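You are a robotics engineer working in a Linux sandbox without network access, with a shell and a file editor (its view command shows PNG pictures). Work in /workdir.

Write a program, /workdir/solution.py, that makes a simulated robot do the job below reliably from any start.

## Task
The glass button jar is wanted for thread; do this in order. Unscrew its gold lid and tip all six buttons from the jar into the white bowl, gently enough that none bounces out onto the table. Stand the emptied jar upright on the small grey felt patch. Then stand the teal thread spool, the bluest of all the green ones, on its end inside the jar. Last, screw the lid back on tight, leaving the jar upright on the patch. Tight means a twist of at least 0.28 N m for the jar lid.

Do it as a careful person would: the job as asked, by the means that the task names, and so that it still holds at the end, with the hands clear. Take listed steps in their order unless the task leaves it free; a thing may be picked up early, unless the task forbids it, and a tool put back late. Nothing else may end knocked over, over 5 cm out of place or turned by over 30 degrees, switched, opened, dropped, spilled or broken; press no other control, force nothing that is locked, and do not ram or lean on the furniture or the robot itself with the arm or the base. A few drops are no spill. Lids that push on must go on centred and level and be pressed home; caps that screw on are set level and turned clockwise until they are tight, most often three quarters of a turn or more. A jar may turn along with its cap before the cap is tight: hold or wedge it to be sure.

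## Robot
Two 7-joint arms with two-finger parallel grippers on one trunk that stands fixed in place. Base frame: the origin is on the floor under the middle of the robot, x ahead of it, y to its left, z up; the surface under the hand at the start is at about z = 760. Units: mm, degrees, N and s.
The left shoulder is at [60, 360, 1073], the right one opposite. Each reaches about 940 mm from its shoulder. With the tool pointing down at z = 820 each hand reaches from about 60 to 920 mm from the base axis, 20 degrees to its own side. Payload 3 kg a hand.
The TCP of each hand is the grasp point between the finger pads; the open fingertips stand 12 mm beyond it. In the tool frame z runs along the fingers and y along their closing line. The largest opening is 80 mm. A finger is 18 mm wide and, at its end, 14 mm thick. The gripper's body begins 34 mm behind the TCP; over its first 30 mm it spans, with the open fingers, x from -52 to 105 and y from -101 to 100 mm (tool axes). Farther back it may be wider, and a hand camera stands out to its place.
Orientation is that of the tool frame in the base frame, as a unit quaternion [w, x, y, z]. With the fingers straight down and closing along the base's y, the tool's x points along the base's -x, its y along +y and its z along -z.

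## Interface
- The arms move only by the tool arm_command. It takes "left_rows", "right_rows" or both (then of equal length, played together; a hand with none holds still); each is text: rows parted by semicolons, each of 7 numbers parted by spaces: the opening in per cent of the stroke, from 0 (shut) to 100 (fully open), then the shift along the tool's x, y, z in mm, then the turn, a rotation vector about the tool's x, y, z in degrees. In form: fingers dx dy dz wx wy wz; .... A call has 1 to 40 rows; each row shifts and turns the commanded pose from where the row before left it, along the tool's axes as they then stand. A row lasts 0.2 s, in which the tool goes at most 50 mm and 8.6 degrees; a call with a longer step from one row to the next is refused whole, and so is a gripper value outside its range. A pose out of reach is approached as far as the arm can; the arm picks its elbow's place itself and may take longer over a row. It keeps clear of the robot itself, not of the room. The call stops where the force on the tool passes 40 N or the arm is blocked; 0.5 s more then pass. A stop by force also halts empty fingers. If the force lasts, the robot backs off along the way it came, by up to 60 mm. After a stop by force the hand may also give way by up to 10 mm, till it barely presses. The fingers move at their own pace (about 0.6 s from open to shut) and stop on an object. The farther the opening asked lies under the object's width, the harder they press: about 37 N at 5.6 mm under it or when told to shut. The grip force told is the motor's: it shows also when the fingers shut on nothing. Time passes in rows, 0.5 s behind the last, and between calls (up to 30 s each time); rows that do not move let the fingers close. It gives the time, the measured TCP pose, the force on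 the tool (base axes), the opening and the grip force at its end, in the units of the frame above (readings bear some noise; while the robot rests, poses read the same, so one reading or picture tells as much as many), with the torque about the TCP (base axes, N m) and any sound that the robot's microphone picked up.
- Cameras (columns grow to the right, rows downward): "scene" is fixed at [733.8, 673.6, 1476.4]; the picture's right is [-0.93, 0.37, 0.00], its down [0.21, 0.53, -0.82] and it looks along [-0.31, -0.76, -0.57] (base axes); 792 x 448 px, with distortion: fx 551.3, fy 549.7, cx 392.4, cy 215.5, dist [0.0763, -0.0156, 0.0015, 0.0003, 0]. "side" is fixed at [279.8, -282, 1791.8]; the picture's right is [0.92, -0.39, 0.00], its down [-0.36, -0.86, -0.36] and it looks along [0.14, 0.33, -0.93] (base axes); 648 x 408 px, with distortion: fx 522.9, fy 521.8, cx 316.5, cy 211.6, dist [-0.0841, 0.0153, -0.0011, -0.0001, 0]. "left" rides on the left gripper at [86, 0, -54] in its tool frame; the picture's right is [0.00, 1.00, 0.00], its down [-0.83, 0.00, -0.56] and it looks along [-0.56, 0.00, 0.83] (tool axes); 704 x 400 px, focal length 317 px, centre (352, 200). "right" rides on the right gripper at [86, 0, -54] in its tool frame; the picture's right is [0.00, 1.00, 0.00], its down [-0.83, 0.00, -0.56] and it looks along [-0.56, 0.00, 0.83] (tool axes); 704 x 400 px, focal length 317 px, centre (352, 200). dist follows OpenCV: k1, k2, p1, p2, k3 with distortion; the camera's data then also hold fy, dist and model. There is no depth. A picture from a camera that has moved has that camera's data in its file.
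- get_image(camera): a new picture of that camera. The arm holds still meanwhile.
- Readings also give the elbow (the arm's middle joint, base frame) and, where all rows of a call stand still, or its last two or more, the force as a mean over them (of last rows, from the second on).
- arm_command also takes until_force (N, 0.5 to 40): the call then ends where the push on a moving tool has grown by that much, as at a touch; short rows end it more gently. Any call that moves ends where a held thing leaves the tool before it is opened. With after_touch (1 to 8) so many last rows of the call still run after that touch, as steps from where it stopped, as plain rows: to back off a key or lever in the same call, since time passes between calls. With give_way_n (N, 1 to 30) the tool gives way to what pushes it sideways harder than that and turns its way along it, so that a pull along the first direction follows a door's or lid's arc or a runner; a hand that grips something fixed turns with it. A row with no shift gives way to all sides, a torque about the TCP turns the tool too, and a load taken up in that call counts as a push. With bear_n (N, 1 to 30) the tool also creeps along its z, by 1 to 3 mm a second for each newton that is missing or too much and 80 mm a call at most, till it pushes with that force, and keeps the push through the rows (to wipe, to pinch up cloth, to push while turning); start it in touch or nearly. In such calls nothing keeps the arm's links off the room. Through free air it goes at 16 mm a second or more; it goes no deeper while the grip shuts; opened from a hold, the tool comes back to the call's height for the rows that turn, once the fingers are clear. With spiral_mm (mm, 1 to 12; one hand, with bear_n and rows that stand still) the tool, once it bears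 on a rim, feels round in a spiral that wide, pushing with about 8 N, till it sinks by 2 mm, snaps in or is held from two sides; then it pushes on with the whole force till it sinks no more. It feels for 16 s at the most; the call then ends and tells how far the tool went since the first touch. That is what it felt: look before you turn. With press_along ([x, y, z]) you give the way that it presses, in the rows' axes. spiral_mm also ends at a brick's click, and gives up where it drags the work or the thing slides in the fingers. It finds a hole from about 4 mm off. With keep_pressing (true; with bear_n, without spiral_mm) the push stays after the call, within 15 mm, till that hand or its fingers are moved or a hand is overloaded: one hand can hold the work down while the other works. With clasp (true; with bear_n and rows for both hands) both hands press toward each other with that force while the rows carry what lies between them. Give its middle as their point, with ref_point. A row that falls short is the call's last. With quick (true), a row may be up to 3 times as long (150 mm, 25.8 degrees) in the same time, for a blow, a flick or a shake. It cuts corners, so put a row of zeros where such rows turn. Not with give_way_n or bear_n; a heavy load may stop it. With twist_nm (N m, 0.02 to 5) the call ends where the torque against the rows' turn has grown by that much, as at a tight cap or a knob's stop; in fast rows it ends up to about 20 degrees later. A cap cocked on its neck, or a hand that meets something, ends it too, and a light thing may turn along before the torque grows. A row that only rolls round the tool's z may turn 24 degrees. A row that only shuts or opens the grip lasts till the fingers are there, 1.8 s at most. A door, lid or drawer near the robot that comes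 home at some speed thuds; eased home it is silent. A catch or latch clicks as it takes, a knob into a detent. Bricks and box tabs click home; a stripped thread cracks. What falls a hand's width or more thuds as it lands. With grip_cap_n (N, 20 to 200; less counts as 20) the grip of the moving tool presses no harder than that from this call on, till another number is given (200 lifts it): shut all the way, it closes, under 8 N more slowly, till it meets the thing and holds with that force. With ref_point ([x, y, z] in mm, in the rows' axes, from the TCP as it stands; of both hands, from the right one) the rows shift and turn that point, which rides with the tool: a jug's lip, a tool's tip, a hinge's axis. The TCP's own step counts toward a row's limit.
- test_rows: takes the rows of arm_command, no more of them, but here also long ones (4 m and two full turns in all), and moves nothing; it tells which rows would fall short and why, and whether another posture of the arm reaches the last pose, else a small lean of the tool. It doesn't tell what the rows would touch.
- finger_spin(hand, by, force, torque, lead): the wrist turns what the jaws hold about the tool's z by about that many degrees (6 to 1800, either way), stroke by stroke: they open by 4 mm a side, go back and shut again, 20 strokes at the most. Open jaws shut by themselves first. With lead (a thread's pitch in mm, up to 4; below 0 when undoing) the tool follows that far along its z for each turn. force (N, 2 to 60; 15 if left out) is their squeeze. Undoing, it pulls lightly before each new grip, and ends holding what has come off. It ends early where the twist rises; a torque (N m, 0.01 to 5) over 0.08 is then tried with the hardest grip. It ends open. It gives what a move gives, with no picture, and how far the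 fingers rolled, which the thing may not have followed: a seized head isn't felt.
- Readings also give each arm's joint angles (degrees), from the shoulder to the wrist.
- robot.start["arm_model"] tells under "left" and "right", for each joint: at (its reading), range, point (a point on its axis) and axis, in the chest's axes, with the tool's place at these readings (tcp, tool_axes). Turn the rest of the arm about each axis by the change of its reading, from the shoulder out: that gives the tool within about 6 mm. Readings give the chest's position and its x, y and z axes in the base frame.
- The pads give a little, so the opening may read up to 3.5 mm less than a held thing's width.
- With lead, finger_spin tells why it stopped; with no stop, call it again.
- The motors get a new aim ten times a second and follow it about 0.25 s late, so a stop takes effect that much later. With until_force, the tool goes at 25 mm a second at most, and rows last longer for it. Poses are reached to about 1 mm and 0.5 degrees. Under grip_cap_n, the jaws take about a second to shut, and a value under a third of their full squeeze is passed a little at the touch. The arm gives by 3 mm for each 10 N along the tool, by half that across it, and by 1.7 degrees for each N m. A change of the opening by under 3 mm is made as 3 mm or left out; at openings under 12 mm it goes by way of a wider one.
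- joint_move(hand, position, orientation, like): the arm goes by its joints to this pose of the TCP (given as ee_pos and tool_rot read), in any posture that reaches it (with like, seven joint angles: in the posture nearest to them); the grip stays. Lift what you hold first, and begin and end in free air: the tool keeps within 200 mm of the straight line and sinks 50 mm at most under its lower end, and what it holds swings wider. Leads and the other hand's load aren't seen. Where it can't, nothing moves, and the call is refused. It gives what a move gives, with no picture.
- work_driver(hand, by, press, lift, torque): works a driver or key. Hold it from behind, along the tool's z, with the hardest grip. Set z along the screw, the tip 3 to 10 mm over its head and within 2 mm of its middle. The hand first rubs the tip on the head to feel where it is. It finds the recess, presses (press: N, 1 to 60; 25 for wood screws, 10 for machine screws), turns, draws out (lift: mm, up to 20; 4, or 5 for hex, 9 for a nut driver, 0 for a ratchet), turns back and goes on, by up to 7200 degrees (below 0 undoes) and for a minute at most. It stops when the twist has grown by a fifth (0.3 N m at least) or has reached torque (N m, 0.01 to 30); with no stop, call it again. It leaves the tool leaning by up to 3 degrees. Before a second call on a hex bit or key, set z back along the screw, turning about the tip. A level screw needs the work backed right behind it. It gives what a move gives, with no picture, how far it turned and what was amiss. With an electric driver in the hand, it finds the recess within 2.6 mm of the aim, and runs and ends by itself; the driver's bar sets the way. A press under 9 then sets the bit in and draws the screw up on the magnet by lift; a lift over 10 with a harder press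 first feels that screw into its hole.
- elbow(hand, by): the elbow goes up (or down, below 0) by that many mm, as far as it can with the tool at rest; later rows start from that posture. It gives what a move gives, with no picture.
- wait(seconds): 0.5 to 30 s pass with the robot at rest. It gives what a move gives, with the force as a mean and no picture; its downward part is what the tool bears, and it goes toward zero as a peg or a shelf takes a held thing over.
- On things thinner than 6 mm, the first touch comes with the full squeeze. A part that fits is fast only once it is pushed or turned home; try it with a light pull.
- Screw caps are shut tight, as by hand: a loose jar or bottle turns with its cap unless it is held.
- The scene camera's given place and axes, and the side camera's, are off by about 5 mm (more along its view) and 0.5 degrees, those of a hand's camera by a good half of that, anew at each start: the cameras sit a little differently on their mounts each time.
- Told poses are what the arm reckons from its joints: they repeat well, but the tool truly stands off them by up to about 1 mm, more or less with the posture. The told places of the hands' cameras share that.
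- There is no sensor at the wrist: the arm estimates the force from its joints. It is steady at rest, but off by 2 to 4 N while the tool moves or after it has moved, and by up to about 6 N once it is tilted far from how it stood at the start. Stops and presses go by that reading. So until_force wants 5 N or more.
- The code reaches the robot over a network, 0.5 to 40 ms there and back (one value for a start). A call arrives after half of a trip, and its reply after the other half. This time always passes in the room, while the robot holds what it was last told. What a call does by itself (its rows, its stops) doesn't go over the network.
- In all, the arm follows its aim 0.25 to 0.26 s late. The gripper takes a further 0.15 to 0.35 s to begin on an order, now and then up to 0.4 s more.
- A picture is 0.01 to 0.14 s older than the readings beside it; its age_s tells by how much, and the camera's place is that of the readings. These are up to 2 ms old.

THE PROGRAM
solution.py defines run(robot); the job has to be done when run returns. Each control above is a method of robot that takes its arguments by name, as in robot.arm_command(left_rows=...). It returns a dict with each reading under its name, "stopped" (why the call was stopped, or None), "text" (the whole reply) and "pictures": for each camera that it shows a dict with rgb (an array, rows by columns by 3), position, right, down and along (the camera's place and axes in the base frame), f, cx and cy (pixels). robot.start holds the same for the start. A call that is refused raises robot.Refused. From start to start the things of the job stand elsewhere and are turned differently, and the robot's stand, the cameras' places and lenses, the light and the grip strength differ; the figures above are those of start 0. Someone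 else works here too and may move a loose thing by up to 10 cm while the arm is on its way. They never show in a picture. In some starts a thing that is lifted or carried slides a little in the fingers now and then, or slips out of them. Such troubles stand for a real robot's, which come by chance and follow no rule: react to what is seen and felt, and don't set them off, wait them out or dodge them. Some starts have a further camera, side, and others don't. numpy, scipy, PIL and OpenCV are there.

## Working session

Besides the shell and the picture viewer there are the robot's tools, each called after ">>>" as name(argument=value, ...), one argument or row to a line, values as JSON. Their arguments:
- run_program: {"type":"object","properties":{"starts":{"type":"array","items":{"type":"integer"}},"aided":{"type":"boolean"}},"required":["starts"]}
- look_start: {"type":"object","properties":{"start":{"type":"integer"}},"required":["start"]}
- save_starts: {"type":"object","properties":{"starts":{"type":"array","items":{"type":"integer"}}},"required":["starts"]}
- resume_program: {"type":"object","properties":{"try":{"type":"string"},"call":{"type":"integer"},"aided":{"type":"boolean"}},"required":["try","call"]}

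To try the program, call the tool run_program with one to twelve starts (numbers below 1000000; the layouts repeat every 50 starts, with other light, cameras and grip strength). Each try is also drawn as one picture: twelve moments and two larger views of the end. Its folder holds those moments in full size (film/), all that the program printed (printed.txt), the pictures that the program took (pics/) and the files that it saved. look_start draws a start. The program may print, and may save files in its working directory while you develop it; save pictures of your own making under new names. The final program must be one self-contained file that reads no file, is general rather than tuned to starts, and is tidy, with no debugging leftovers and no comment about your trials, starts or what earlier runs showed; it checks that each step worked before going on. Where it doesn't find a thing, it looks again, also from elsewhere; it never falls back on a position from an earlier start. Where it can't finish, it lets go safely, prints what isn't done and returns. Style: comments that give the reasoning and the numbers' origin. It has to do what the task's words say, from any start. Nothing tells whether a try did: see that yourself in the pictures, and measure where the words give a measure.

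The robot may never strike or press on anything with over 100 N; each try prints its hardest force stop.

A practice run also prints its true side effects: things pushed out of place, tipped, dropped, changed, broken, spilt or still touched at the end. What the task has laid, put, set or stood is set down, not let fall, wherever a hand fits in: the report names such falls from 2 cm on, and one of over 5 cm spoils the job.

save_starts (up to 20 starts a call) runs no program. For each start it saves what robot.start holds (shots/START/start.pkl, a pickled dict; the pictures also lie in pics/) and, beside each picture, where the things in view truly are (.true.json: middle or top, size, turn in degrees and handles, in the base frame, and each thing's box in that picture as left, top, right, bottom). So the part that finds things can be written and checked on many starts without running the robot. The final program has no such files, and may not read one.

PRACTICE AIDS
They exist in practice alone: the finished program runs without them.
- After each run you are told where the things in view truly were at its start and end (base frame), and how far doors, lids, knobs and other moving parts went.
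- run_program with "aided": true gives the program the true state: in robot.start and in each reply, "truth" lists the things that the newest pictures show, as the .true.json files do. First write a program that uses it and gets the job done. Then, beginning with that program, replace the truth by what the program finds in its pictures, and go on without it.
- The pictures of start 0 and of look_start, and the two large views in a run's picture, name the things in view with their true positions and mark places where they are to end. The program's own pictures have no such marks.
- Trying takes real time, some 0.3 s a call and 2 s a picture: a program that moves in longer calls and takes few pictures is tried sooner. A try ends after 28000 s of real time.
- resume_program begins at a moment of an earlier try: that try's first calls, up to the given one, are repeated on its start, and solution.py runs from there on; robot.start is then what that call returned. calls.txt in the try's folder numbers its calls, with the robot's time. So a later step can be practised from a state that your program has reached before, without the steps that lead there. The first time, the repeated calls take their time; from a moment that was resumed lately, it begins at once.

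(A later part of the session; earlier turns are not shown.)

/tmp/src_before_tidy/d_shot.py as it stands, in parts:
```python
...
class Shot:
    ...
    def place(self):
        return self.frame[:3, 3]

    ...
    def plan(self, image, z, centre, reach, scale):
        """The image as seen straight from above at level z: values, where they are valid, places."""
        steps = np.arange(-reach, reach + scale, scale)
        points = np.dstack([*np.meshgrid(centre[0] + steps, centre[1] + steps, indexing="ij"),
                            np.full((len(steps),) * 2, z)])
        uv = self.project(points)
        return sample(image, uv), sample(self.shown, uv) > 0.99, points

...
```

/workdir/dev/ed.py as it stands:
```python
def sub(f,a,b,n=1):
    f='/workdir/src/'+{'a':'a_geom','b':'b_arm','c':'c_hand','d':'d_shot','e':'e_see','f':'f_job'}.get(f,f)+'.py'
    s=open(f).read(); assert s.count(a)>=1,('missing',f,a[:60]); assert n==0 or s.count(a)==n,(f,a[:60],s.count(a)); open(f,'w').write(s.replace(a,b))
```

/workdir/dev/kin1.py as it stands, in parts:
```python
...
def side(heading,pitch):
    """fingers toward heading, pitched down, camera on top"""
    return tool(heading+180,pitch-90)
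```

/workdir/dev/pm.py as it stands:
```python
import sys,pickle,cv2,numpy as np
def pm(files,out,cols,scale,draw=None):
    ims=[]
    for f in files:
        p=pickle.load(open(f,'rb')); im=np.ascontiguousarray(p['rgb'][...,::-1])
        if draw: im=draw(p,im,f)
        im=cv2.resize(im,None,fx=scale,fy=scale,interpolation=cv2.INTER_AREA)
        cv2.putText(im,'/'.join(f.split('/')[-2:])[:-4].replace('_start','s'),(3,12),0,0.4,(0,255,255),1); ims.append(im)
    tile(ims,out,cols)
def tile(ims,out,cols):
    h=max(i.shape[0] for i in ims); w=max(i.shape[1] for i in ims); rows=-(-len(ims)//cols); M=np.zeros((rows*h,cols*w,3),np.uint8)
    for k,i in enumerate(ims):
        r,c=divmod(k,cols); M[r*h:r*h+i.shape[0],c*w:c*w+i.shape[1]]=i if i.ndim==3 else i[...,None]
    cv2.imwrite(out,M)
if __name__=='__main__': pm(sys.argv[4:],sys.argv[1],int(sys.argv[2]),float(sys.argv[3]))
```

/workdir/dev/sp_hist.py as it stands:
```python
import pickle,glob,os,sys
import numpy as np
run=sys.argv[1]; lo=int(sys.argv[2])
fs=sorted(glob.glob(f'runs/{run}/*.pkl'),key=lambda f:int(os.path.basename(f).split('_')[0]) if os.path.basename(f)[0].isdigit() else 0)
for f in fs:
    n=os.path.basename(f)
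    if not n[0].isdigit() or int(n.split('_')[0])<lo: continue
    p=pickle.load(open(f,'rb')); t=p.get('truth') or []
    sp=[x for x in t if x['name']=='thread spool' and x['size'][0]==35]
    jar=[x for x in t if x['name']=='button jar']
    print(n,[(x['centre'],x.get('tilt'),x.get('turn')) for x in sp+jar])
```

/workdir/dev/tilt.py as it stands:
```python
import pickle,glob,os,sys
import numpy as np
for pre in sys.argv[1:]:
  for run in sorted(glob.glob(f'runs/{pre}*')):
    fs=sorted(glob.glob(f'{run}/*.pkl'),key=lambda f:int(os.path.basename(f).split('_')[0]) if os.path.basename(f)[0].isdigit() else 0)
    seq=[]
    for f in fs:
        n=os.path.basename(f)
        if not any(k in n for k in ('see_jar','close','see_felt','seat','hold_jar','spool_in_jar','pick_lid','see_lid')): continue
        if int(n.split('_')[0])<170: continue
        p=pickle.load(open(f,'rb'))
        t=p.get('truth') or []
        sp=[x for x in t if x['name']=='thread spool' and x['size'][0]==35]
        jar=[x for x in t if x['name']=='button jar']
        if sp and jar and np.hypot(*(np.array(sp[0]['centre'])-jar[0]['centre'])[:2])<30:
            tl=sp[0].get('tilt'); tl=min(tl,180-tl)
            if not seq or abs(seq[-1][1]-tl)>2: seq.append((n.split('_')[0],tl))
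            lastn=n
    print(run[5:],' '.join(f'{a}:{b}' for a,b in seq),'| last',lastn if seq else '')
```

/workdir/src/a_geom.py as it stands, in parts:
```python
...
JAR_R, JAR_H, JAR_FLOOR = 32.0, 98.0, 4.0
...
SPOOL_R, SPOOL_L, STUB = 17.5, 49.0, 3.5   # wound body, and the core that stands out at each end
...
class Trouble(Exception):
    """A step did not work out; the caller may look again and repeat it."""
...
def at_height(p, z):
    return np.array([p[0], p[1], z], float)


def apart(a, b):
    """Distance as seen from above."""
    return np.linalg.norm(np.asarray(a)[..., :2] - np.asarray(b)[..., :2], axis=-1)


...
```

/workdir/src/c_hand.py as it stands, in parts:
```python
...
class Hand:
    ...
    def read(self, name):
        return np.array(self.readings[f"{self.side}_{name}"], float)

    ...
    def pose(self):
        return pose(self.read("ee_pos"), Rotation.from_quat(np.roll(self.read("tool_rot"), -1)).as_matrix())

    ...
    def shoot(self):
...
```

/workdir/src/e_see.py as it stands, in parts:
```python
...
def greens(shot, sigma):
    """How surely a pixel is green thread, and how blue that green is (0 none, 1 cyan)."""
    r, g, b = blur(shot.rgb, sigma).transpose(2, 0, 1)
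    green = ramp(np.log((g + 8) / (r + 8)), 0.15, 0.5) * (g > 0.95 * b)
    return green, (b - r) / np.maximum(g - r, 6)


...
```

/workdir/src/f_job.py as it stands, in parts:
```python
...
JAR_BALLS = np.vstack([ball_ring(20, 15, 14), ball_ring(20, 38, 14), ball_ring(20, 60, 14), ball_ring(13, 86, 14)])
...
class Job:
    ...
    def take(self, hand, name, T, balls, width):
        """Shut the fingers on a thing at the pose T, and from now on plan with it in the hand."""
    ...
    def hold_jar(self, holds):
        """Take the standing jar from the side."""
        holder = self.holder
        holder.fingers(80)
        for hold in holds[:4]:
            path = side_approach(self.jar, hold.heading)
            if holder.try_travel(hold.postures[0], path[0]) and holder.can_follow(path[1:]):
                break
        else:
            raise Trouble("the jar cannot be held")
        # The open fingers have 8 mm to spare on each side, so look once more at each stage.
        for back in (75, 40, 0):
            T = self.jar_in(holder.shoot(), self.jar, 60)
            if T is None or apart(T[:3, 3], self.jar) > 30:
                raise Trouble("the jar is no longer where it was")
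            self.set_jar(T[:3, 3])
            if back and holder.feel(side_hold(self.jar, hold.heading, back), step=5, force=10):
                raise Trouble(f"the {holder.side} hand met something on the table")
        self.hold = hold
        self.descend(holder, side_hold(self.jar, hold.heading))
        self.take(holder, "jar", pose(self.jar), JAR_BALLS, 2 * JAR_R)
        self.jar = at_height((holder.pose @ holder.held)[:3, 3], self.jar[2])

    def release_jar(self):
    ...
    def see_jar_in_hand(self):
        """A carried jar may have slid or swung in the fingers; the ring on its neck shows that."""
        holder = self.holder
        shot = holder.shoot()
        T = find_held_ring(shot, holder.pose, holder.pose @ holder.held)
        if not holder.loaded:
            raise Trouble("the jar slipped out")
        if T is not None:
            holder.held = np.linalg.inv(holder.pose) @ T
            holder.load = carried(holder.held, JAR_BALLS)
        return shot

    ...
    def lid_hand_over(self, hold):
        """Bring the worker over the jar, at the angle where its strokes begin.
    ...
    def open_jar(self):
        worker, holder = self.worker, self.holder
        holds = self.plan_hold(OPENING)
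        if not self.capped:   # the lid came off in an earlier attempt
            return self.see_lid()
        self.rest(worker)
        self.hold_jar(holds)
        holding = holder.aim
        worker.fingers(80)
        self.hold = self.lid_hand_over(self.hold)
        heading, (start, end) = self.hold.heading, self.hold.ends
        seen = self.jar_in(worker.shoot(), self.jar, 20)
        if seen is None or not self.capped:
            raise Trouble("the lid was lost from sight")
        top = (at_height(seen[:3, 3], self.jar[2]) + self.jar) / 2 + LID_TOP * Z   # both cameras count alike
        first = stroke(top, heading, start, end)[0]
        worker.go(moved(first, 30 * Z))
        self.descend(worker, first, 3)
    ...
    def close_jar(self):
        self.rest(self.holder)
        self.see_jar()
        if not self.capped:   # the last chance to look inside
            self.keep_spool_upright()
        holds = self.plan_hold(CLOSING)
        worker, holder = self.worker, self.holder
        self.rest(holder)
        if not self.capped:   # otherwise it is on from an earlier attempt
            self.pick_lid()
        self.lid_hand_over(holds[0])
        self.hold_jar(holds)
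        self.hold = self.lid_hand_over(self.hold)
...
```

```bash
cd /workdir && cat src/c_hand.py; grep -n "^ *29[01]\b" runs/071_start181/calls.txt | cut -c1-900
```

```text
# ---------------------------------------------------------------- one hand

RANDOM = np.random.default_rng(0)   # proposes detours


def closeness(gap, margin):
    """Cost of coming nearer than margin: 0 outside it and 1 at contact."""
    return (1 - gap / margin).clip(0, 2.5) ** 2


class Hand:
    """Plans and makes the moves of one arm, and takes its pictures."""

    def __init__(self, robot, side, readings, world):
        self.robot, self.side, self.readings, self.world = robot, side, readings, world
        self.arm = Arm(robot.start, side)
        self.other = None
        out = np.sign(self.arm.shoulder[1])   # out of the way is high up and outside the shoulder
        self.rest_pose = pose((300, 500 * out, 1150), tool(20 * out, -25))
        self.cargo = None          # name of what is held,
        self.width = 0.0           # its width between the fingers,
        self.held = np.eye(4)      # its pose in the tool frame
        self.load = NO_LOAD        # and the balls that cover it
        self.grip = 100.0
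        self.aim = self.pose   # rows count from the commanded pose, so it is tracked here
        self.mount = np.linalg.inv(self.pose) @ told_pose(robot.start["pictures"][side])
        self.correction = None   # the camera's true place in its told frame, once measured
        self.gains = None        # its white balance

    def read(self, name):
        return np.array(self.readings[f"{self.side}_{name}"], float)

    @property
    def pose(self):
        return pose(self.read("ee_pos"), Rotation.from_quat(np.roll(self.read("tool_rot"), -1)).as_matrix())

    @property
    def q(self):
        return np.radians(self.read("joint angles"))

    def holds(self, width):
        """Whether the shut fingers rest on something this wide; pads give by up to 3.5 mm."""
        return width - 5 < self.read("opening") < width + 2.5

    @property
    def loaded(self):
        """Whether the cargo is still between the fingers, if only by its neck or its edge."""
        return self.cargo is not None and self.read("opening") > self.width / 2

    # ---- planning

    def strain(self, way, skip=(), other_q=None, paired=False, load=None):
        """Cost of each of n sequences of postures; infinite where one collides or meets a limit.

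        With paired, the two grippers may come close: the caller has laid them out to fit.
        """
        centres, radii = self.arm.balls(way, self.load if load is None else load)
        link = np.append(LINK, np.full(len(radii) - len(LINK), 7))
        things, height = self.world.things_gap(centres, skip), centres[..., 2] - TABLE
        things[..., BULK] -= 6           # the corners of the gripper's body stand out of its balls
        height[..., len(LINK):] += 5     # a load may rest on the table
        gap = np.minimum(things, height)
        gap[..., link == 0] = np.inf
        others, other_radii = self.other.arm.balls(self.other.q if other_q is None else other_q,
                                                   self.other.load)
        between = (cdist(centres.reshape(-1, 3), others) - other_radii).reshape(gap.shape + (-1,))
        if paired:
            between[..., link == 7, np.argmax(LINK == 7):] = np.inf
        # joint_move refuses to bring the two forearms nearer than about 70 mm.
        forearms = between[..., (link > 2) & (link < 7), :][..., np.flatnonzero((LINK > 2) & (LINK < 7))].min((1, 2, 3))
        # The robot keeps its arms clear of its own body; 20 mm more stay out of that rule's way.
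        own = np.linalg.norm(centres[..., link >= 6, None, :] - centres[..., None, link <= 3, :], axis=-1)
        gap[..., link >= 6] = np.minimum(gap[..., link >= 6], (own - radii[link <= 3]).min(-1) - 20)
        gap = np.minimum(gap, between.min(-1) - 5).min(1) - radii
        # The clutter map overstates what is there, so it makes a way dear but not impossible. Only
        # the fingers and small loads, which the caller places with more care, come close to it cheaply.
        clutter = self.world.clutter_gap(centres).min(1) - radii
        bulky = np.append(BULK, np.arange(len(LINK), len(link)) if self.cargo == "jar" else BULK[:0])
        bulk = np.minimum(clutter, things.min(1) - radii - 4)[:, bulky]
        clutter = clutter[:, link > 1]
        room = self.arm.room(way).min(1)
        cost = (4 * closeness(room, 25) + 12 * closeness(forearms - 60, 45) + 0.5 * closeness(gap, 40).sum(1)
                + 0.7 * closeness(clutter, 30).sum(1) + 5 * closeness(bulk, 12).max(1) + (way[..., 2] ** 2).max(1))
        return np.where((room > 3) & (gap.min(1) > 0), cost, np.inf)

    def rank(self, paths, from_here=False, bias=None, **context):
        """The tool paths that the arm can follow, best first, as (cost, index, postures).

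        Each starts in the posture that suits it best, or with from_here in the present one.
        """
        paths = [densify([self.pose] * from_here + list(path), 45, 12) for path in paths]
        length = max(map(len, paths), default=0)
        starts = [self.q[None] if from_here else self.arm.postures(path[0]) for path in paths]
        owner = np.repeat(np.arange(len(paths)), [len(s) for s in starts])
        if not len(owner):
            return []
        padded = np.array([path + path[-1:] * (length - len(path)) for path in paths])
        way, miss = self.arm.track(np.concatenate(starts), padded[owner])
        way, owner = way[miss < 8], owner[miss < 8]
        if not len(owner):
            return []
        judged = way[:, 1:] if from_here else way
        cost = np.concatenate([self.strain(part, **context)
                               for part in np.array_split(judged, 1 + judged[..., 0].size // 2000)])
        cost += 0.15 * abs(way[:, 0] - self.q).sum(1) + 0.1 * abs(np.diff(way, axis=1)).sum((1, 2))
        if bias is not None:
            cost += np.array(bias)[owner]
        best = {}
        for i in np.argsort(cost):
            if np.isfinite(cost[i]):
                best.setdefault(owner[i], (cost[i], owner[i], way[i]))
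        return list(best.values())

    def route(self, goal):
        """Postures that lead to goal in straight joint moves: directly, by one detour, or none."""
        def legs(vias, n):
            part = np.linspace(0, 1, n + 1)[1:, None]
            vias = vias[:, None]
            way = np.concatenate([self.q + part * (vias - self.q), vias + part * (goal - vias)], 1)
            return way[:, cramped * n // 3:]

        # An arm that stands too near a limit or a thing is let off for the first stretch.
        cramped = int(np.isinf(self.strain(self.q[None, None])[0]))
        middle = (self.q + goal) / 2
        n = int(np.degrees(abs(goal - self.q).max()) / 4) + 4
        ends = self.strain(np.array([[self.q, goal]]))[0]
        direct = self.strain(legs(middle[None], n))[0]
        if direct < min(ends, 10) + 1:
            return [goal]
        for spread in (0.35, 0.7, 1.1):
            vias = middle + spread * RANDOM.normal(size=(50, 7))
            vias[::2, 1] -= spread   # a shoulder drawn back lifts the whole arm
            vias = vias.clip(self.arm.low + 0.15, self.arm.high - 0.15)
            cost = np.concatenate([self.strain(legs(part, n + 10)) for part in np.array_split(vias, 5)])
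            cost += 0.15 * (abs(vias - self.q) + abs(goal - vias) - abs(goal - self.q)).sum(1)
            if cost.min() < direct:
                return [vias[cost.argmin()], goal]
            if np.isfinite(direct):
                return [goal]
        return []

    # ---- moving

    def note(self, reply):
        self.readings.update(reply)
        if "left the tool" in (reply["stopped"] or ""):   # only once the fingers rest does their opening tell
            self.readings.update(self.robot.wait(seconds=1))
        if reply["stopped"]:   # a stop makes the measured poses of both hands the commanded ones
            self.aim, self.other.aim = self.pose, self.other.pose
        return reply["stopped"]

    def try_travel(self, goal, T):
        """Go through free air to T in the posture goal, in hops short enough to keep to the route.

        Tells whether the arm got there.
        """
        hops = []
        for via in self.route(goal):
            last = hops[-1] if hops else self.q
            hops += list(np.linspace(last, via, int(np.degrees(abs(via - last).max()) / 50) + 2)[1:])
        missed = True
        for q in hops:
            before = self.q, self.pose
            # After a hop that the robot refused, the next one cuts a corner that has to be checked.
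            if missed and q is not hops[0] and np.isinf(self.strain(np.linspace(self.q, q, 20)[None, 1:])[0]):
                break
            try:
                stopped, missed = self.hop(q, T if q is hops[-1] else self.arm.tcp(q)), False
            except self.robot.Refused:
                stopped, missed = None, True
            if stopped:
                if "force" in stopped:   # something unseen is there: back off, and go round it from now on
                    self.world.add_clutter(self.arm.balls(self.q)[0][LINK >= 6])
                    self.hop(*before)
                raise Trouble(f"the {self.side} arm was stopped: {stopped}")
        # joint_move keeps the two hands farther apart than they need be; rows can go the last bit.
        if missed and abs(goal - self.q).max() < 1 and self.rank([[T]], from_here=True) and self.can_follow([T]):
            self.go(T, step=20)
            return True
        return not missed

    def hop(self, q, T):
        stopped = self.note(self.robot.joint_move(
            hand=self.side, position=T[:3, 3].tolist(), like=np.degrees(q).tolist(),
            orientation=np.roll(Rotation.from_matrix(T[:3, :3]).as_quat(), 1).tolist()))
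        self.aim = self.pose
        return stopped

    def reach(self, paths, **context):
        """Go to the start of the best of these tool paths, and tell which one it is."""
        for _, index, way in self.rank(paths, **context)[:6]:
            if self.try_travel(way[0], paths[index][0]):
                return index
        raise Trouble(f"the {self.side} arm cannot get there")

    def rows(self, poses):
        steps = [np.linalg.inv(a) @ b for a, b in zip(poses, poses[1:])]
        return "; ".join(" ".join(f"{x:.3f}" for x in (
            self.grip, *s[:3, 3], *Rotation.from_matrix(s[:3, :3]).as_rotvec(degrees=True))) for s in steps)

    def can_follow(self, path):
        """The robot's own verdict on a path; it picks the elbow's place, so it has the last word."""
        poses = densify([self.aim, *path], 60, 15)
        poses = [poses[i] for i in np.unique(np.linspace(0, len(poses) - 1, 41).round().astype(int))]
        return "fall short" not in self.robot.test_rows(**{f"{self.side}_rows": self.rows(poses)})["text"]

    def follow(self, path, step=30.0, twist=7.0, **options):
        """Run rows from the commanded pose through the path. Gives the reason of a stop, if any."""
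        poses = densify([self.aim, *path], step, twist)
        for first in range(0, len(poses) - 1, 40):
            part = poses[first:first + 41]
            reply = self.robot.arm_command(**{f"{self.side}_rows": self.rows(part)}, **options)
            self.aim = part[-1]
            if self.note(reply):
                return reply["stopped"]
            if "out of reach" in reply["text"]:
                self.aim = self.pose
                if np.linalg.norm(self.aim[:3, 3] - part[-1][:3, 3]) > 4:
                    raise Trouble(f"the {self.side} arm fell short")
        return None

    def go(self, *path, **options):
        """Rows in free air. They count from the measured pose, which cancels the arm's own error."""
        self.aim = self.pose
        stopped = self.follow(path, **options)
        if stopped:
            raise Trouble(f"the {self.side} hand was stopped: {stopped}")

    def shift(self, by, **options):
        self.go(moved(self.pose, by), **options)

    def feel(self, T, step=2.0, force=6.0):
        """Go slowly to T and tell whether something was touched first.

        The force reading wanders by 2 to 4 N in motion, so a touch needs more than that.
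        """
        self.aim = self.pose
        return bool(self.follow([T], step=step, until_force=force))

    def fingers(self, opening):
        """Open to so many mm, or shut with 0."""
        self.grip = 100 * opening / 80
        if opening:
            self.cargo, self.load = None, NO_LOAD
        self.follow([self.aim])

    def shut_on(self, width):
        """Shut the fingers on a thing this wide, in their smallest steps of 3 mm.

        At their own pace they would jolt it if it is off centre, enough to topple a spool in the jar.
        """
        openings = [*np.arange(self.read("opening") - 3.1, width - 3, -3.1), 0]
        rows = "; ".join(f"{100 * opening / 80:.2f} 0 0 0 0 0 0" for opening in openings)
        self.grip = 0.0
        self.note(self.robot.arm_command(**{f"{self.side}_rows": rows}))

    # ---- seeing

    def shoot(self):
        reply = self.robot.get_image(camera=self.side)
        self.readings.update({k: v for k, v in reply.items() if k != "pictures"})
        picture = reply["pictures"][self.side]
        if self.gains is None:   # the first picture is one of the open table
            self.gains = table_tint(picture)
        shot = Shot(picture, np.eye(4) if self.correction is None else self.correction, self.gains)
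        shot.hide_gripper(self.pose, self.read("opening"), 4 if self.correction is None else 2)
        return shot

    def hide_load(self, shot):
        if self.cargo:
            corners = np.vstack([self.load[:, :3] + self.load[:, 3:] * d for d in (X, Y, Z, -X, -Y, -Z)])
            shot.shown[shot.cover(corners @ self.pose[:3, :3].T + self.pose[:3, 3])] = 0

    def view(self, target, distance, heading, slant):
        """Tool pose from which the camera sees target, slant degrees off the vertical.

        The target lies 8 degrees above the picture's middle, away from the fingers.
        """
        sight = turn(Z, heading) @ turn(Y, -slant) @ -Z
        R = tool(heading, slant + 8 - angle_between(self.mount[:3, 2], Z))
        return pose(target - distance * sight - R @ self.mount[:3, 3], R)

    def look(self, target, distance, slants=(0, 15, -15, 30, -30), headings=range(0, 360, 30), avoid=()):
        """Take a picture of target from the handiest of these directions.

        The other arm should not stand in the line of sight, nor the camera at a place in avoid.
        """
        views = [self.view(target, distance, h, s) for h in headings for s in slants]
        places = np.array([(T @ self.mount)[:3, 3] for T in views])
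        others, radii = self.other.arm.balls(self.other.q, self.other.load)
        gaps = np.array([(cdist(np.linspace(p, target, 10), others) - radii).min() for p in places])
        repeats = sum(closeness(np.linalg.norm(places - p, axis=1), distance / 2) for p in avoid)
        self.reach([[T] for T in views], bias=8 * closeness(gaps, 70) + 8 * repeats)
        shot = self.shoot()
        shot.hide_gripper(self.other.pose, self.other.read("opening"), 4)
        self.other.hide_load(shot)
        return shot


290:290 431.9 s arm_command
291:291 435.0 s arm_command
```

```bash
cd /workdir && ls runs/071_start182/*right.pkl | tail -9; python3 dev/pm.py /tmp/m.png 3 0.7 runs/071_start181/288_hold_jar_right.pkl runs/071_start181/294_see_jar_in_hand_right.pkl runs/071_start181/335_close_jar_right.pkl $(ls runs/071_start182/*hold_jar_right.pkl | tail -1) $(ls runs/071_start182/*see_jar_in_hand_right.pkl | tail -1) $(ls runs/071_start182/*close_jar_right.pkl | tail -1)
```

```text
runs/071_start182/125_see_jar_in_hand_right.pkl
runs/071_start182/127_see_jar_in_hand_right.pkl
runs/071_start182/129_see_jar_in_hand_right.pkl
runs/071_start182/134_see_jar_in_hand_right.pkl
runs/071_start182/140_see_jar_in_hand_right.pkl
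runs/071_start182/213_line_up_right.pkl
runs/071_start182/216_line_up_right.pkl
runs/071_start182/242_see_lid_right.pkl
runs/071_start182/248_pick_lid_right.pklls: cannot access 'runs/071_start182/*close_jar_right.pkl': No such file or directory
```

```bash
cd /workdir && R=runs/071_start183; python3 dev/pm.py /tmp/m.png 3 0.7 runs/071_start181/288_hold_jar_right.pkl runs/071_start181/294_see_jar_in_hand_right.pkl runs/071_start181/335_close_jar_right.pkl $(ls $R/*hold_jar_*.pkl | tail -1) $(ls $R/*see_jar_in_hand_*.pkl | tail -1) $(ls $R/*close_jar_*.pkl | tail -1); grep -n "def spool_lean" -A40 src/e_see.py; grep -n "def tealness" -B2 -A16 src/e_see.py
```

```text
325:def spool_lean(shot, jar):
326-    """How far the core is off the middle of the thread, seen from straight above; None if the jar
327-    holds no spool. Resting on the thread's edge, 16 degrees over, the spool shows 4 mm or more."""
328-    values, _, points = shot.plan(greens(shot, 0.8)[0], jar[2] + JAR_FLOOR + STUB + SPOOL_L, jar, JAR_R, 0.5)
329-    whole = ndimage.binary_fill_holes(values > 0.5)
330-    core = ndimage.binary_opening(whole & (values <= 0.5), iterations=5)
331-    if whole.sum() * 0.5 ** 2 < 0.6 * np.pi * SPOOL_R ** 2:
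332-        return None
333-    return apart(points[core].mean(0), points[whole].mean(0)) if core.any() else SPOOL_R
334-
335-
336-def bare_table(shot):
337-    """Mask of the table's bare top: the largest smooth and colourless stretch of the picture."""
338-    light, yellow, green = shot.tones(1.2)
339-    rough = np.hypot(*np.gradient(light)) > 0.022
340-    level = np.percentile(light[shot.shown > 0], 75)
341-    plain = ~rough & (np.hypot(yellow, green) < 0.16) & (light > level - 1.0) & (shot.shown > 0)
342-    # Specks are grain or stains; opening then cuts the leaks through faint outlines.
343-    labels, _ = ndimage.label(~plain, np.ones((3, 3)))
344-    plain |= np.bincount(labels.ravel())[labels] < 25
345-    labels, _ = ndimage.label(ndimage.binary_opening(plain, np.hypot(*stencil(4, 1)) < 4.5))
346-    sizes = np.bincount(labels.ravel())
347-    sizes[0] = 0
348-    return labels == sizes.argmax()
349-
350-
351-def stereo_points(first, second):
352-    """Points that stand above the table, from two shots of which second is taken further right."""
353-    uv = np.dstack(np.indices(first.shown.shape)[::-1]) + 0.5
354-    ground = first.hit(uv, TABLE)
355-    # Laid over each other at the table's level, the shots differ only by the parallax of height.
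356-    there = second.project(ground)
357-    pair = [np.log(rgb + 8) for rgb in (first.rgb, sample(second.rgb, there))]
358-    pair = [(128 + 70 * (blur(p, 0.8) - np.median(p))).clip(0, 255).astype(np.uint8) for p in pair]
359-    matcher = cv2.StereoSGBM_create(minDisparity=-4, numDisparities=96, blockSize=7, P1=1200, P2=6000,
360-                                    uniquenessRatio=15, speckleWindowSize=200, speckleRange=1)
361-    parallax = matcher.compute(*(np.pad(p, ((0, 0), (96, 4), (0, 0)), "edge") for p in pair))[:, 96:-4] / 16
362-    good = ((parallax > 0) & (first.shown > 0) & ~bare_table(first)
363-            & (sample(second.shown, there - np.dstack([parallax, 0 * parallax])) > 0.99))
364-    sight = ground[good] - first.place
365-    base = np.linalg.norm(second.place - first.place)
25-
26-
27:def tealness(shot, divide):
28-    """How surely a pixel is green thread with a blueness over divide."""
29-    return greens(shot, 0.8)[0] * ramp(greens(shot, 1.5)[1], divide - 0.1, divide + 0.05)
30-
31-
32-def circle(radius, z=0.0):
33-    a = np.linspace(0, 2 * np.pi, 60, endpoint=False)
34-    return np.column_stack([radius * np.cos(a), radius * np.sin(a), np.full(60, z)])
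35-
36-
37-# Points whose hull is each thing's outline, in its own frame. The lid's origin is the middle of its
38-# top, the jar's that of its base, the spool's its centre with z along the core.
39-LID_SHAPE = np.vstack([circle(LID_R), circle(LID_R, -LID_H)])
40-CAPPED_SHAPE = np.vstack([circle(LID_R), circle(LID_R - 0.5, RING_H - LID_TOP)])
41-RING_SHAPE = circle(RING_R, RING_H)
42-JAR_SHAPE = np.vstack([circle(JAR_R + 1), circle(JAR_R + 1, 70), circle(LID_R + 1, LID_TOP + 1)])
43-SPOOL_SHAPE = np.vstack([circle(SPOOL_R - inset, end * (SPOOL_L / 2 - short))   # edges rounded by 5 mm
```

View /tmp/m.png

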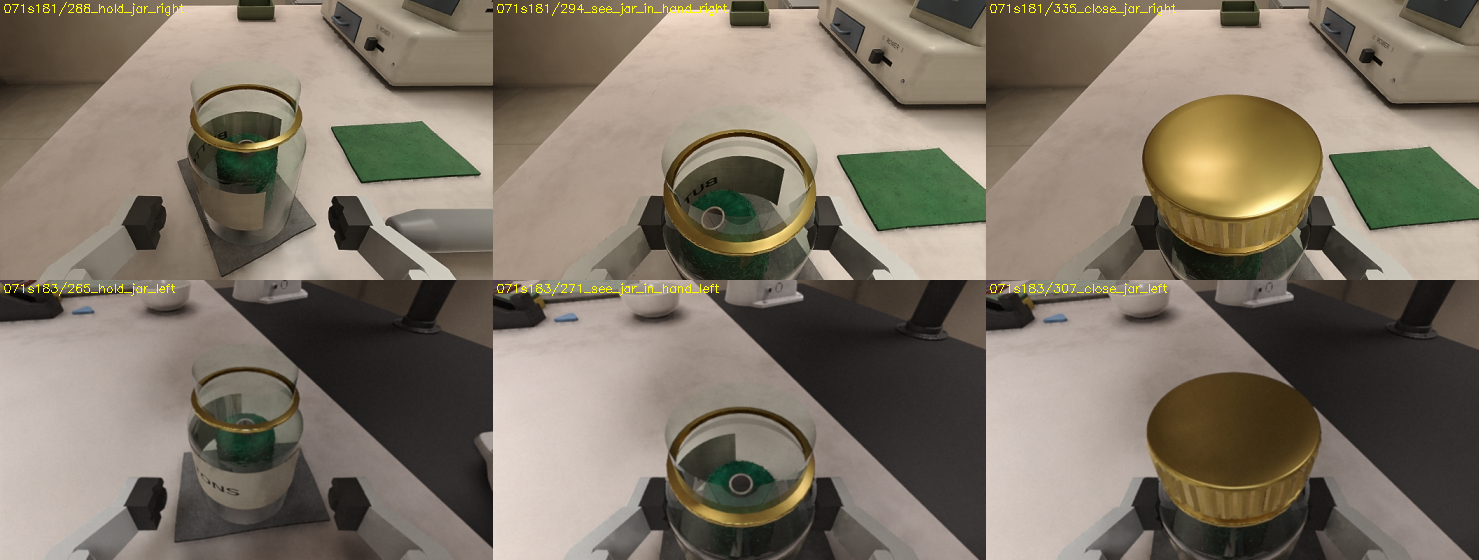

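```bash
cd /workdir && python3 dev/tilt.py 05 06 070 | awk 'NF>5' | cut -c1-150; python3 dev/tilt.py 05 06 070 | wc -l; sed -n 1,26p src/e_see.py; cat src/d_shot.py
```

```text
050_start80 220:14 243:0 | last 340_see_jar_left.pkl
050_start84 297:23 424:0 | last 518_see_jar_left.pkl
051_start84 250:23 283:0 | last 295_spool_in_jar_left.pkl
056_start115 227:13 253:1 | last 352_see_jar_left.pkl
060_start118 239:12 260:0 | last 363_see_jar_left.pkl
060_start124 297:12 324:0 | last 433_see_jar_left.pkl
063_start151 259:12 284:0 359:19 387:0 453:19 515:2 | last 652_see_jar_left.pkl
063_start158 224:15 250:0 | last 354_see_jar_left.pkl
068_start151 359:19 387:0 | last 486_see_jar_left.pkl
070_start169 236:0 269:12 298:1 | last 462_see_jar_left.pkl
070_start173 281:11 307:0 | last 409_see_jar_left.pkl
070_start178 284:12 307:0 | last 410_see_jar_left.pkl
95
# ---------------------------------------------------------------- finding things

def ramp(value, zero, one):
    return ((value - zero) / (one - zero)).clip(0, 1)


def goldness(shot):
    """The gold measures 0.4 to 0.8 in yellow, the jar's cream label and the floor under 0.25."""
    _, yellow, green = shot.tones(0.8)
    return ramp(yellow, 0.15, 0.45) * ramp(green, -0.42, -0.28) * ramp(green, 0.2, 0.08)


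def thin_gold(shot, place):
    """Goldness of what is as thin as the neck's ring at that place. The lid may lie right behind it."""
    gold = goldness(shot)
    size = int(9 * shot.focal[0] / np.linalg.norm(place - shot.place))
    return gold - ndimage.grey_opening(gold, (size, size))


def greens(shot, sigma):
    """How surely a pixel is green thread, and how blue that green is (0 none, 1 cyan)."""
    r, g, b = blur(shot.rgb, sigma).transpose(2, 0, 1)
    green = ramp(np.log((g + 8) / (r + 8)), 0.15, 0.5) * (g > 0.95 * b)
    return green, (b - r) / np.maximum(g - r, 6)


# ---------------------------------------------------------------- pictures

def told_pose(picture):
    return pose(picture["position"], np.transpose([picture[k] for k in ("right", "down", "along")]))


def blur(image, sigma):
    return cv2.GaussianBlur(image, (0, 0), sigma)


def sample(image, uv):
    """Image values at pixel places; pixel (0, 0) has its middle at (0.5, 0.5)."""
    flat = (uv.reshape(-1, uv.shape[-2], 2) - 0.5).astype(np.float32)
    values = cv2.remap(image, flat, None, cv2.INTER_LINEAR, borderMode=cv2.BORDER_REPLICATE)
    return values.reshape(uv.shape[:-1] + image.shape[2:])


def table_tint(picture):
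    """Channel gains that make the table grey; it fills the brighter half of a view from above."""
    rgb = blur(picture["rgb"].astype(np.float32), 2).reshape(-1, 3)
    level = rgb.mean(1)
    colour = np.median(rgb[(level > np.median(level[rgb.max(1) < 245])) & (rgb.max(1) < 245)], 0)
    return (colour.mean() / colour).astype(np.float32)


class Shot:
    """One picture with its camera's place, white-balanced, and with hidden parts marked."""

    def __init__(self, picture, correction, gains):
        self.told = told_pose(picture)
        self.frame = self.told @ correction
        self.focal = np.array([picture["f"], picture.get("fy", picture["f"])], float)
        self.centre = np.array([picture["cx"], picture["cy"]], float)
        rgb = np.ascontiguousarray(picture["rgb"])
        if picture.get("dist") is not None:
            K = np.vstack([np.column_stack([np.diag(self.focal), self.centre]), Z])
            rgb = cv2.undistort(rgb, K, np.array(picture["dist"], float))
        # Balancing must not tint what is burnt out, so all channels are cut at the same level.
        self.rgb = np.minimum(rgb * gains, 255 * gains.min()).astype(np.float32)
        self.shown = np.zeros(rgb.shape[:2], np.float32)
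        self.shown[2:-2, 2:-2] = 1

    @property
    def place(self):
        return self.frame[:3, 3]

    def project(self, points):
        local = (points - self.place) @ self.frame[:3, :3]
        return self.centre + self.focal * local[..., :2] / np.maximum(local[..., 2:], 1)

    def hit(self, uv, z):
        """Where the lines of sight through these pixels meet the level z."""
        flat = (np.asarray(uv) - self.centre) / self.focal
        sight = np.concatenate([flat, np.ones_like(flat[..., :1])], -1) @ self.frame[:3, :3].T
        return self.place + sight * (z - self.place[2]) / np.minimum(sight[..., 2:], -1e-3)

    def cover(self, points):
        """Mask of the pixels inside the outline of a convex solid."""
        mask = np.zeros(self.shown.shape, np.uint8)
        if ((points - self.place) @ self.frame[:3, 2]).min() > 5:
            cv2.fillConvexPoly(mask, cv2.convexHull(self.project(points).astype(np.int32)), 1)
        return mask > 0

    def hide_gripper(self, T, opening, margin):
        """Mark what a gripper at T hides: pads, slanting shanks and body, grown by margin mm."""
        m, inner = margin, opening / 2
        solids = [[(x, side * y, z) for x in (-9 - m, 9 + m) for y, z in section]
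                  for side in (-1, 1) for section in (
                      [(y, z) for y in (inner - m, inner + 14 + m) for z in (12 + m, -8 - m)],
                      [(inner + 4 - m, -8), (inner + 16 + m, -4), (inner + 14 - m, -36), (inner + 38 + m, -36)])]
        solids.append([(x, y, z) for x in (-20, 20) for y in (-100, 100) for z in (-34, -110)])
        for solid in solids:
            self.shown[self.cover(np.array(solid) @ T[:3, :3].T + T[:3, 3])] = 0

    def plan(self, image, z, centre, reach, scale):
        """The image as seen straight from above at level z: values, where they are valid, places."""
        steps = np.arange(-reach, reach + scale, scale)
        points = np.dstack([*np.meshgrid(centre[0] + steps, centre[1] + steps, indexing="ij"),
                            np.full((len(steps),) * 2, z)])
        uv = self.project(points)
        return sample(image, uv), sample(self.shown, uv) > 0.99, points

    def tones(self, sigma):
        """Log brightness, and how yellow and how green each pixel is, free of the exposure."""
        r, g, b = np.log(blur(self.rgb, sigma) + 8).transpose(2, 0, 1)
        return (r + g + b) / 3, (r + g) / 2 - b, g - r
```

```bash
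cd /workdir && python3 dev/sp_hist.py 070_start169 230 | head -24 | cut -c1-170; ./lg 070_start169 256 275 | cut -c1-200; sed -n '/^ *26[2-9]/p' runs/070_start169/poses.txt | cut -c1-260
```

```text
236_see_jar_left.pkl [([344.0, 352.0, 795.0], 0, None), ([344.0, 351.0, 812.0], 0, None)]
238_spool_in_jar_left.pkl [([344.0, 352.0, 795.0], 0, None), ([344.0, 351.0, 812.0], 0, None)]
240_see_jar_left.pkl [([344.0, 352.0, 795.0], 0, None), ([344.0, 351.0, 812.0], 0, None)]
242_see_jar_left.pkl [([344.0, 352.0, 795.0], 0, None), ([344.0, 351.0, 812.0], 0, None)]
244_spool_in_jar_left.pkl [([344.0, 352.0, 795.0], 0, None), ([344.0, 351.0, 812.0], 0, None)]
246_see_jar_left.pkl [([344.0, 352.0, 795.0], 0, None), ([344.0, 351.0, 812.0], 0, None)]
252_shift_jar_left.pkl [([344.0, 352.0, 795.0], 0, None), ([344.0, 351.0, 812.0], 0, None)]
269_see_jar_left.pkl [([375.0, 264.0, 792.0], 12, None), ([372.0, 270.0, 809.0], 0, None)]
271_see_jar_left.pkl [([375.0, 264.0, 792.0], 12, None), ([372.0, 270.0, 809.0], 0, None)]
273_see_jar_left.pkl [([375.0, 264.0, 792.0], 12, None), ([372.0, 270.0, 809.0], 0, None)]
275_spool_in_jar_left.pkl [([375.0, 264.0, 792.0], 12, None), ([372.0, 270.0, 809.0], 0, None)]
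277_see_jar_left.pkl [([375.0, 264.0, 792.0], 12, None), ([372.0, 270.0, 809.0], 0, None)]
284_hold_jar_right.pkl [([375.0, 264.0, 792.0], 12, None), ([372.0, 270.0, 809.0], 0, None)]
286_hold_jar_right.pkl [([375.0, 264.0, 792.0], 12, None), ([372.0, 270.0, 809.0], 0, None)]
288_hold_jar_right.pkl [([375.0, 264.0, 792.0], 12, None), ([372.0, 270.0, 809.0], 0, None)]
293_see_jar_in_hand_right.pkl [([375.0, 265.0, 814.0], 12, None), ([372.0, 271.0, 831.0], 0, None)]
298_see_jar_in_hand_right.pkl [([367.0, 263.0, 814.0], 1, None), ([373.0, 271.0, 831.0], 1, None)]
309_see_jar_left.pkl [([367.0, 263.0, 792.0], 0, None), ([373.0, 271.0, 809.0], 0, None)]
311_spool_in_jar_left.pkl [([367.0, 263.0, 792.0], 0, None), ([373.0, 271.0, 809.0], 0, None)]
313_see_jar_left.pkl [([367.0, 263.0, 792.0], 0, None), ([373.0, 271.0, 809.0], 0, None)]
319_shift_jar_left.pkl [([367.0, 263.0, 792.0], 0, None), ([373.0, 271.0, 809.0], 0, None)]
333_see_jar_left.pkl [([370.0, 265.0, 792.0], 0, None), ([375.0, 273.0, 809.0], 0, None)]
335_see_jar_left.pkl [([370.0, 265.0, 792.0], 0, None), ([375.0, 273.0, 809.0], 0, None)]
337_spool_in_jar_left.pkl [([370.0, 265.0, 792.0], 0, None), ([375.0, 273.0, 809.0], 0, None)]
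 257 394.6 carry_jar left ([490. 95. 760.],[435. 120. 760.],[465. 40. 760.])
 259 397.2 STOP arm_command stopped in row 9 (left hand): the held thing left the tool; the commanded pose is now the measured one F [-1.3, 1.3, 1.8] 
 260 398.7 !! carry_jar the left hand was stopped: stopped in row 9 (left hand): the held thing left the tool; the commanded pose is now the measured 
 260 398.7 !! shift_jar the left hand was stopped: stopped in row 9 (left hand): the held thing left the tool; the commanded pose is now the measured 
 260 398.7 !! plan_hold the left hand was stopped: stopped in row 9 (left hand): the held thing left the tool; the commanded pose is now the measured 
 260 398.7 !! close_jar the left hand was stopped: stopped in row 9 (left hand): the held thing left the tool; the commanded pose is now the measured 
 260 398.7 let_go 
 260 398.7 free_worker 
 261 400.0 left.fingers 80 opening 79.6 
 262 401.1 free_holder 
 266 407.7 close_jar 
 266 407.7 see_jar 
 269 411.4 shot 269_see_jar_left.pkl
 269 411.4 find_lid 864 [346.6 350.5 861.] 110 [6] 
 269 411.4 find_ring 763 [346.6 350.5 861.] 110 [6] -> T[373.8 267.6 762.9]  
 271 412.6 shot 271_see_jar_left.pkl
 271 412.6 find_lid 861 [373.8 267.6 861.] 110 [6] 
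 271 412.6 find_ring 760 [373.8 267.6 861.] 110 [6] -> T[371.7 268.8 760.4]  
 271 412.6 <see_jar [371.7 268.8 760.] err [-0.3 -1.2] 
 271 412.6 keep_spool_upright 
 271 412.6 spool_in_jar 
 271 412.6 see_jar 
 273 413.4 shot 273_see_jar_left.pkl
 273 413.4 find_lid 861 [371.7 268.8 861.] 110 [6] 
 273 413.4 find_ring 760 [371.7 268.8 861.] 110 [6] -> T[372.3 269.8 760.5]  
 273 413.4 <see_jar [372.3 269.8 760.] err [0.3 -0.2] 
 275 415.3 shot 275_spool_in_jar_left.pkl
 275 415.3 <spool_in_jar -> 4.92 
 275 415.3 rock_jar 
 275 415.3 plan_hold ()
 275 415.3 see_jar 
262 arm_c L [393.2,230.0,950.6] o79.6 F[-0.2,-1.5,0.3] M[0.03,-0.04,-0.09] q[13,-8,6,144,6,68,-172] R [300.3,-500.0,1150.1] o79.9 F[2.6,-0.3,-0.6] M[0.09,0.29,-0.07] q[-15,-34,-10,137,-7,102,-2]
263 joint L [404.3,307.8,1002.9] o79.6 F[0.3,-2.2,-0.7] M[0.33,0.12,-0.03] q[4,-14,3,143,4,76,-131] R [300.1,-499.9,1150.2] o79.9 F[2.0,-0.1,-1.1] M[0.11,0.42,-0.07] q[-15,-34,-10,137,-7,102,-2]
264 joint L [391.4,384.6,1053.8] o79.6 F[0.1,-1.2,0.3] M[0.16,0.05,0.09] q[-12,-21,7,140,3,85,-92] R [300.0,-500.0,1150.1] o79.9 F[2.2,0.6,-0.5] M[-0.07,0.52,-0.04] q[-15,-34,-10,137,-7,102,-2]
265 joint L [354.9,451.0,1103.1] o79.6 F[-0.8,-0.7,0.3] M[0.15,-0.02,0.05] q[-24,-28,7,139,1,93,-52] R [300.2,-500.0,1150.1] o79.9 F[1.8,0.2,-0.7] M[0.08,0.38,-0.16] q[-15,-34,-10,137,-7,102,-2]
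266 joint L [299.3,499.7,1150.3] o79.6 F[-0.7,-1.0,-0.3] M[0.21,0.1,-0.11] q[-37,-34,8,137,-1,102,-12] R [299.9,-500.0,1150.2] o79.9 F[0.6,0.8,0.5] M[0.03,0.33,-0.09] q[-15,-34,-10,137,-7,102,-2]
267 joint L [384.8,429.2,1048.8] o79.6 F[1.0,0.1,0.6] M[-0.02,0.13,0.07] q[-10,-15,2,137,-6,91,-11] R [300.1,-500.0,1150.2] o79.9 F[1.4,2.0,0.9] M[-0.12,0.31,-0.18] q[-15,-34,-10,137,-7,102,-2]
268 joint L [409.4,315.3,928.2] o79.6 F[2.3,0.6,0.1] M[0.03,0.21,0.13] q[9,4,4,136,-12,80,-10] R [299.9,-500.3,1150.1] o79.9 F[2.6,2.8,1.2] M[-0.22,0.39,0.02] q[-15,-34,-10,137,-7,102,-2]
```

```bash
cd /workdir && cat dev/dbg.py | head -90
python3 - <<'E'
exec(open('dev/ed.py').read())
sub('e','''def bare_table(shot):''','''def spool_stirred(before, after, jar):
    """Area in mm2 that thread has won or lost between two pictures of the open jar from one place.

    Shifts of up to 4 mm are left out: the fingers may move the whole jar that far as they shut.
    To topple, the spool has to pass 11 degrees, which moves its top by 11 mm.
    """
    level = jar[2] + JAR_FLOOR + STUB + SPOOL_L
    plans = [shot.plan(greens(shot, 0.8)[0], level, jar, JAR_R, 0.5) for shot in (before, after)]
    inside = plans[0][1] & plans[1][1] & (apart(plans[0][2], jar) < JAR_R - 3)
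    return 0.5 ** 2 * sum((inside & (one > 0.7) & (ndimage.distance_transform_edt(two < 0.3, 0.5) > 4)).sum()
                          for (one, _, _), (two, _, _) in (plans, plans[::-1]))


def bare_table(shot):''')
sub('f','''        """Take the standing jar from the side."""''','''        """Take the standing jar from the side, and give a picture from just before the fingers shut."""''')
sub('f','''        self.take(holder, "jar", pose(self.jar), JAR_BALLS, 2 * JAR_R)
        self.jar = at_height((holder.pose @ holder.held)[:3, 3], self.jar[2])
''','''        shot = holder.shoot()
        self.take(holder, "jar", pose(self.jar), JAR_BALLS, 2 * JAR_R)
        self.jar = at_height((holder.pose @ holder.held)[:3, 3], self.jar[2])
        return shot
''')
sub('f','''        self.hold_jar(holds)
        self.hold = self.lid_hand_over(self.hold)
        if self.capped:
''','''        before = self.hold_jar(holds)
        self.hold = self.lid_hand_over(self.hold)
        if not self.capped and spool_stirred(before, holder.shoot(), self.jar) > 50:
            raise Trouble("the grip on the jar toppled the spool")
        if self.capped:
''')
sub('f','''        if not self.capped:   # the last chance to look inside
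''','''        if not self.capped:
''')
E
```

```text
# ======== development wrapper (not part of the final program)
import pickle, time, functools, traceback, sys, os
np.set_printoptions(precision=1, suppress=True, linewidth=200)
_real_run = run; J0 = Job
RESUME = None
EXTRA = None
def run(robot):
    logf = open('log.txt', 'w'); posef = open('poses.txt', 'w'); S = dict(n=0, calls=0, depth=0, t=0.0, truth={}, job=None, stack=[])
    def log(*a):
        print('%4d %6.1f' % (S['calls'], S['t']), '  ' * S['depth'] + ' '.join(str(x) for x in a), file=logf, flush=True)
    globals()['LOG'] = log; globals()['DBG'] = S
    def take_truth(r):
        for t in r.get('truth') or []:
            if t['name'] == 'thread spool' and t['size'][0] != 35 or t['name'] == 'felt patch' and t['size'][:2] != [73, 103]: continue
            S['truth'][t['name']] = t
    take_truth(robot.start)
    class P:
        Refused = robot.Refused
        start = robot.start
        def __getattr__(s, k):
            f = getattr(robot, k)
            def g(**kw):
                S['calls'] += 1
                if k == 'joint_move' and S['job'] is not None:
                    h = getattr(S['job'], kw['hand']); qs = np.linspace(h.q, np.radians(kw['like']), 12)
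                    a, ra = h.arm.balls(qs); b, rb = h.other.arm.balls(h.other.q)
                    G = np.linalg.norm(a[:, :, None] - b, axis=-1) - ra[:, None] - rb
                    i = np.unravel_index(G.argmin(), G.shape); S['jm'] = 'gap %.0f (start %.0f end %.0f) links %d %d' % (G.min(), G[0].min(), G[-1].min(), LINK[i[1]], LINK[i[2]])
                    jm = (kw['hand'], h.q, np.radians(kw['like']), h.other.q)
                    S.setdefault('jms', []).append([jm, False]); pickle.dump(S['jms'], open('jms.pk', 'wb'))
                try: r = f(**kw)
                except robot.Refused as e:
                    S['calls'] -= 1; log('REFUSED', k, str(e)[:200], S.get('jm'))
                    if k == 'joint_move' and S.get('jms'): S['jms'].pop(); pickle.dump(S['jms'], open('jms.pk', 'wb'))
                    raise
                S['t'] = r.get('t', S['t']); S['last'] = r
                if 'left_ee_pos' in r and k != 'test_rows': print(S['calls'], k[:5], *[f"{h[0].upper()} {r[h + '_ee_pos']} o{r[h + '_opening']} F{r[h + '_force']} M{r[h + '_moment']} q{[round(x) for x in r[h + '_joint angles']]}".replace(', ', ',') for h in ('left', 'right')], file=posef, flush=True)
                if k == 'get_image': take_truth(r)
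                if k == 'test_rows':
                    if 'fall short' in r['text']: log('test_rows:', r['text'][:160].replace('\n', ' '))
                elif r.get('stopped'): log('STOP', k, str(r['stopped'])[:150], 'F', r['left_force'], r['right_force'])
                for line in r['text'].split('\n'):
                    if k != 'test_rows' and any(w in line for w in ('sound', 'heard', 'out of reach', 'thud', 'click')): log('TEXT', line[:160])
                return r
            return g
    def short(v):
        if isinstance(v, np.ndarray):
            if v.shape == (4, 4): return 'T%s z%s' % (v[:3, 3], (v[:3, 2] * 100).round().astype(int))
            return str(v) if v.size < 8 else 'arr'
        if isinstance(v, Hand): return v.side
        if isinstance(v, (float, np.floating)): return '%.2f' % v
        if isinstance(v, (list, tuple)): return '[%d]' % len(v) if len(v) > 3 else '(' + ','.join(short(x) for x in v) + ')'
        if isinstance(v, (int, str, bool, np.integer, np.bool_)) or v is None: return str(v)
        return '.'
    def err(name, p):
        t = S['truth'].get(name)
        return '' if t is None or p is None else 'err %s' % (np.array(p[:2]) - t['centre'][:2])
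    def trace(owner, name, brief=False):
        f = getattr(owner, name) if not isinstance(owner, dict) else owner[name]
        @functools.wraps(f)
        def g(*a, **k):
            if owner is J0: S['job'] = a[0]
            who = (a[0].side + '.') if owner is Hand else ''
            args = ' '.join(short(x) for x in a[1:])
            if not brief: log(who + name, args); S['depth'] += 1; S['stack'].append(name)
            if owner is J0 and not S['stack'][:-1] and name != 'let_go' and not brief:
                j = a[0]; rb = j.left.robot; j.left.robot = j.right.robot = None; sh = j.__dict__.pop('shot', None)
                pics = j.left.readings.pop('pictures', None)
                try: pickle.dump(state_of(j), open('state_%d_%s.st' % (S['calls'], name), 'wb'))
                finally: j.left.robot = j.right.robot = rb; j.shot = sh
            t0 = time.process_time()
            try: r = f(*a, **k)
            except Trouble as e:
                log('!!', name, e); raise
            finally:
                if not brief: S['depth'] -= 1; S['stack'].pop()
            dt = time.process_time() - t0
            extra = ''
            if name in ('see_jar', 'see_bowl', 'see_felt', 'see_lid', 'see_spool'):
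                j = a[0]; key = name[4:]; p = getattr(j, key); p = p[:3, 3] if p.ndim == 2 else p
                extra = '%s %s' % (p, err(dict(jar='button jar', bowl='damping bowl', felt='felt patch', lid='jar lid', spool='thread spool')[key], p))
            if name == 'calibrate': extra = short(a[1].correction)
            if name == 'fingers': extra = 'opening %.1f' % a[0].read('opening')
            if name == 'feel': extra = short(a[0].pose)
            if brief or r is not None or extra: log((who + name + ' ' + args) if brief else '<' + name, '->', short(r), extra, 'cpu %.1f' % dt if dt > 1 and brief else '')
            return r
        if isinstance(owner, dict): owner[name] = g
        else: setattr(owner, name, g)
```

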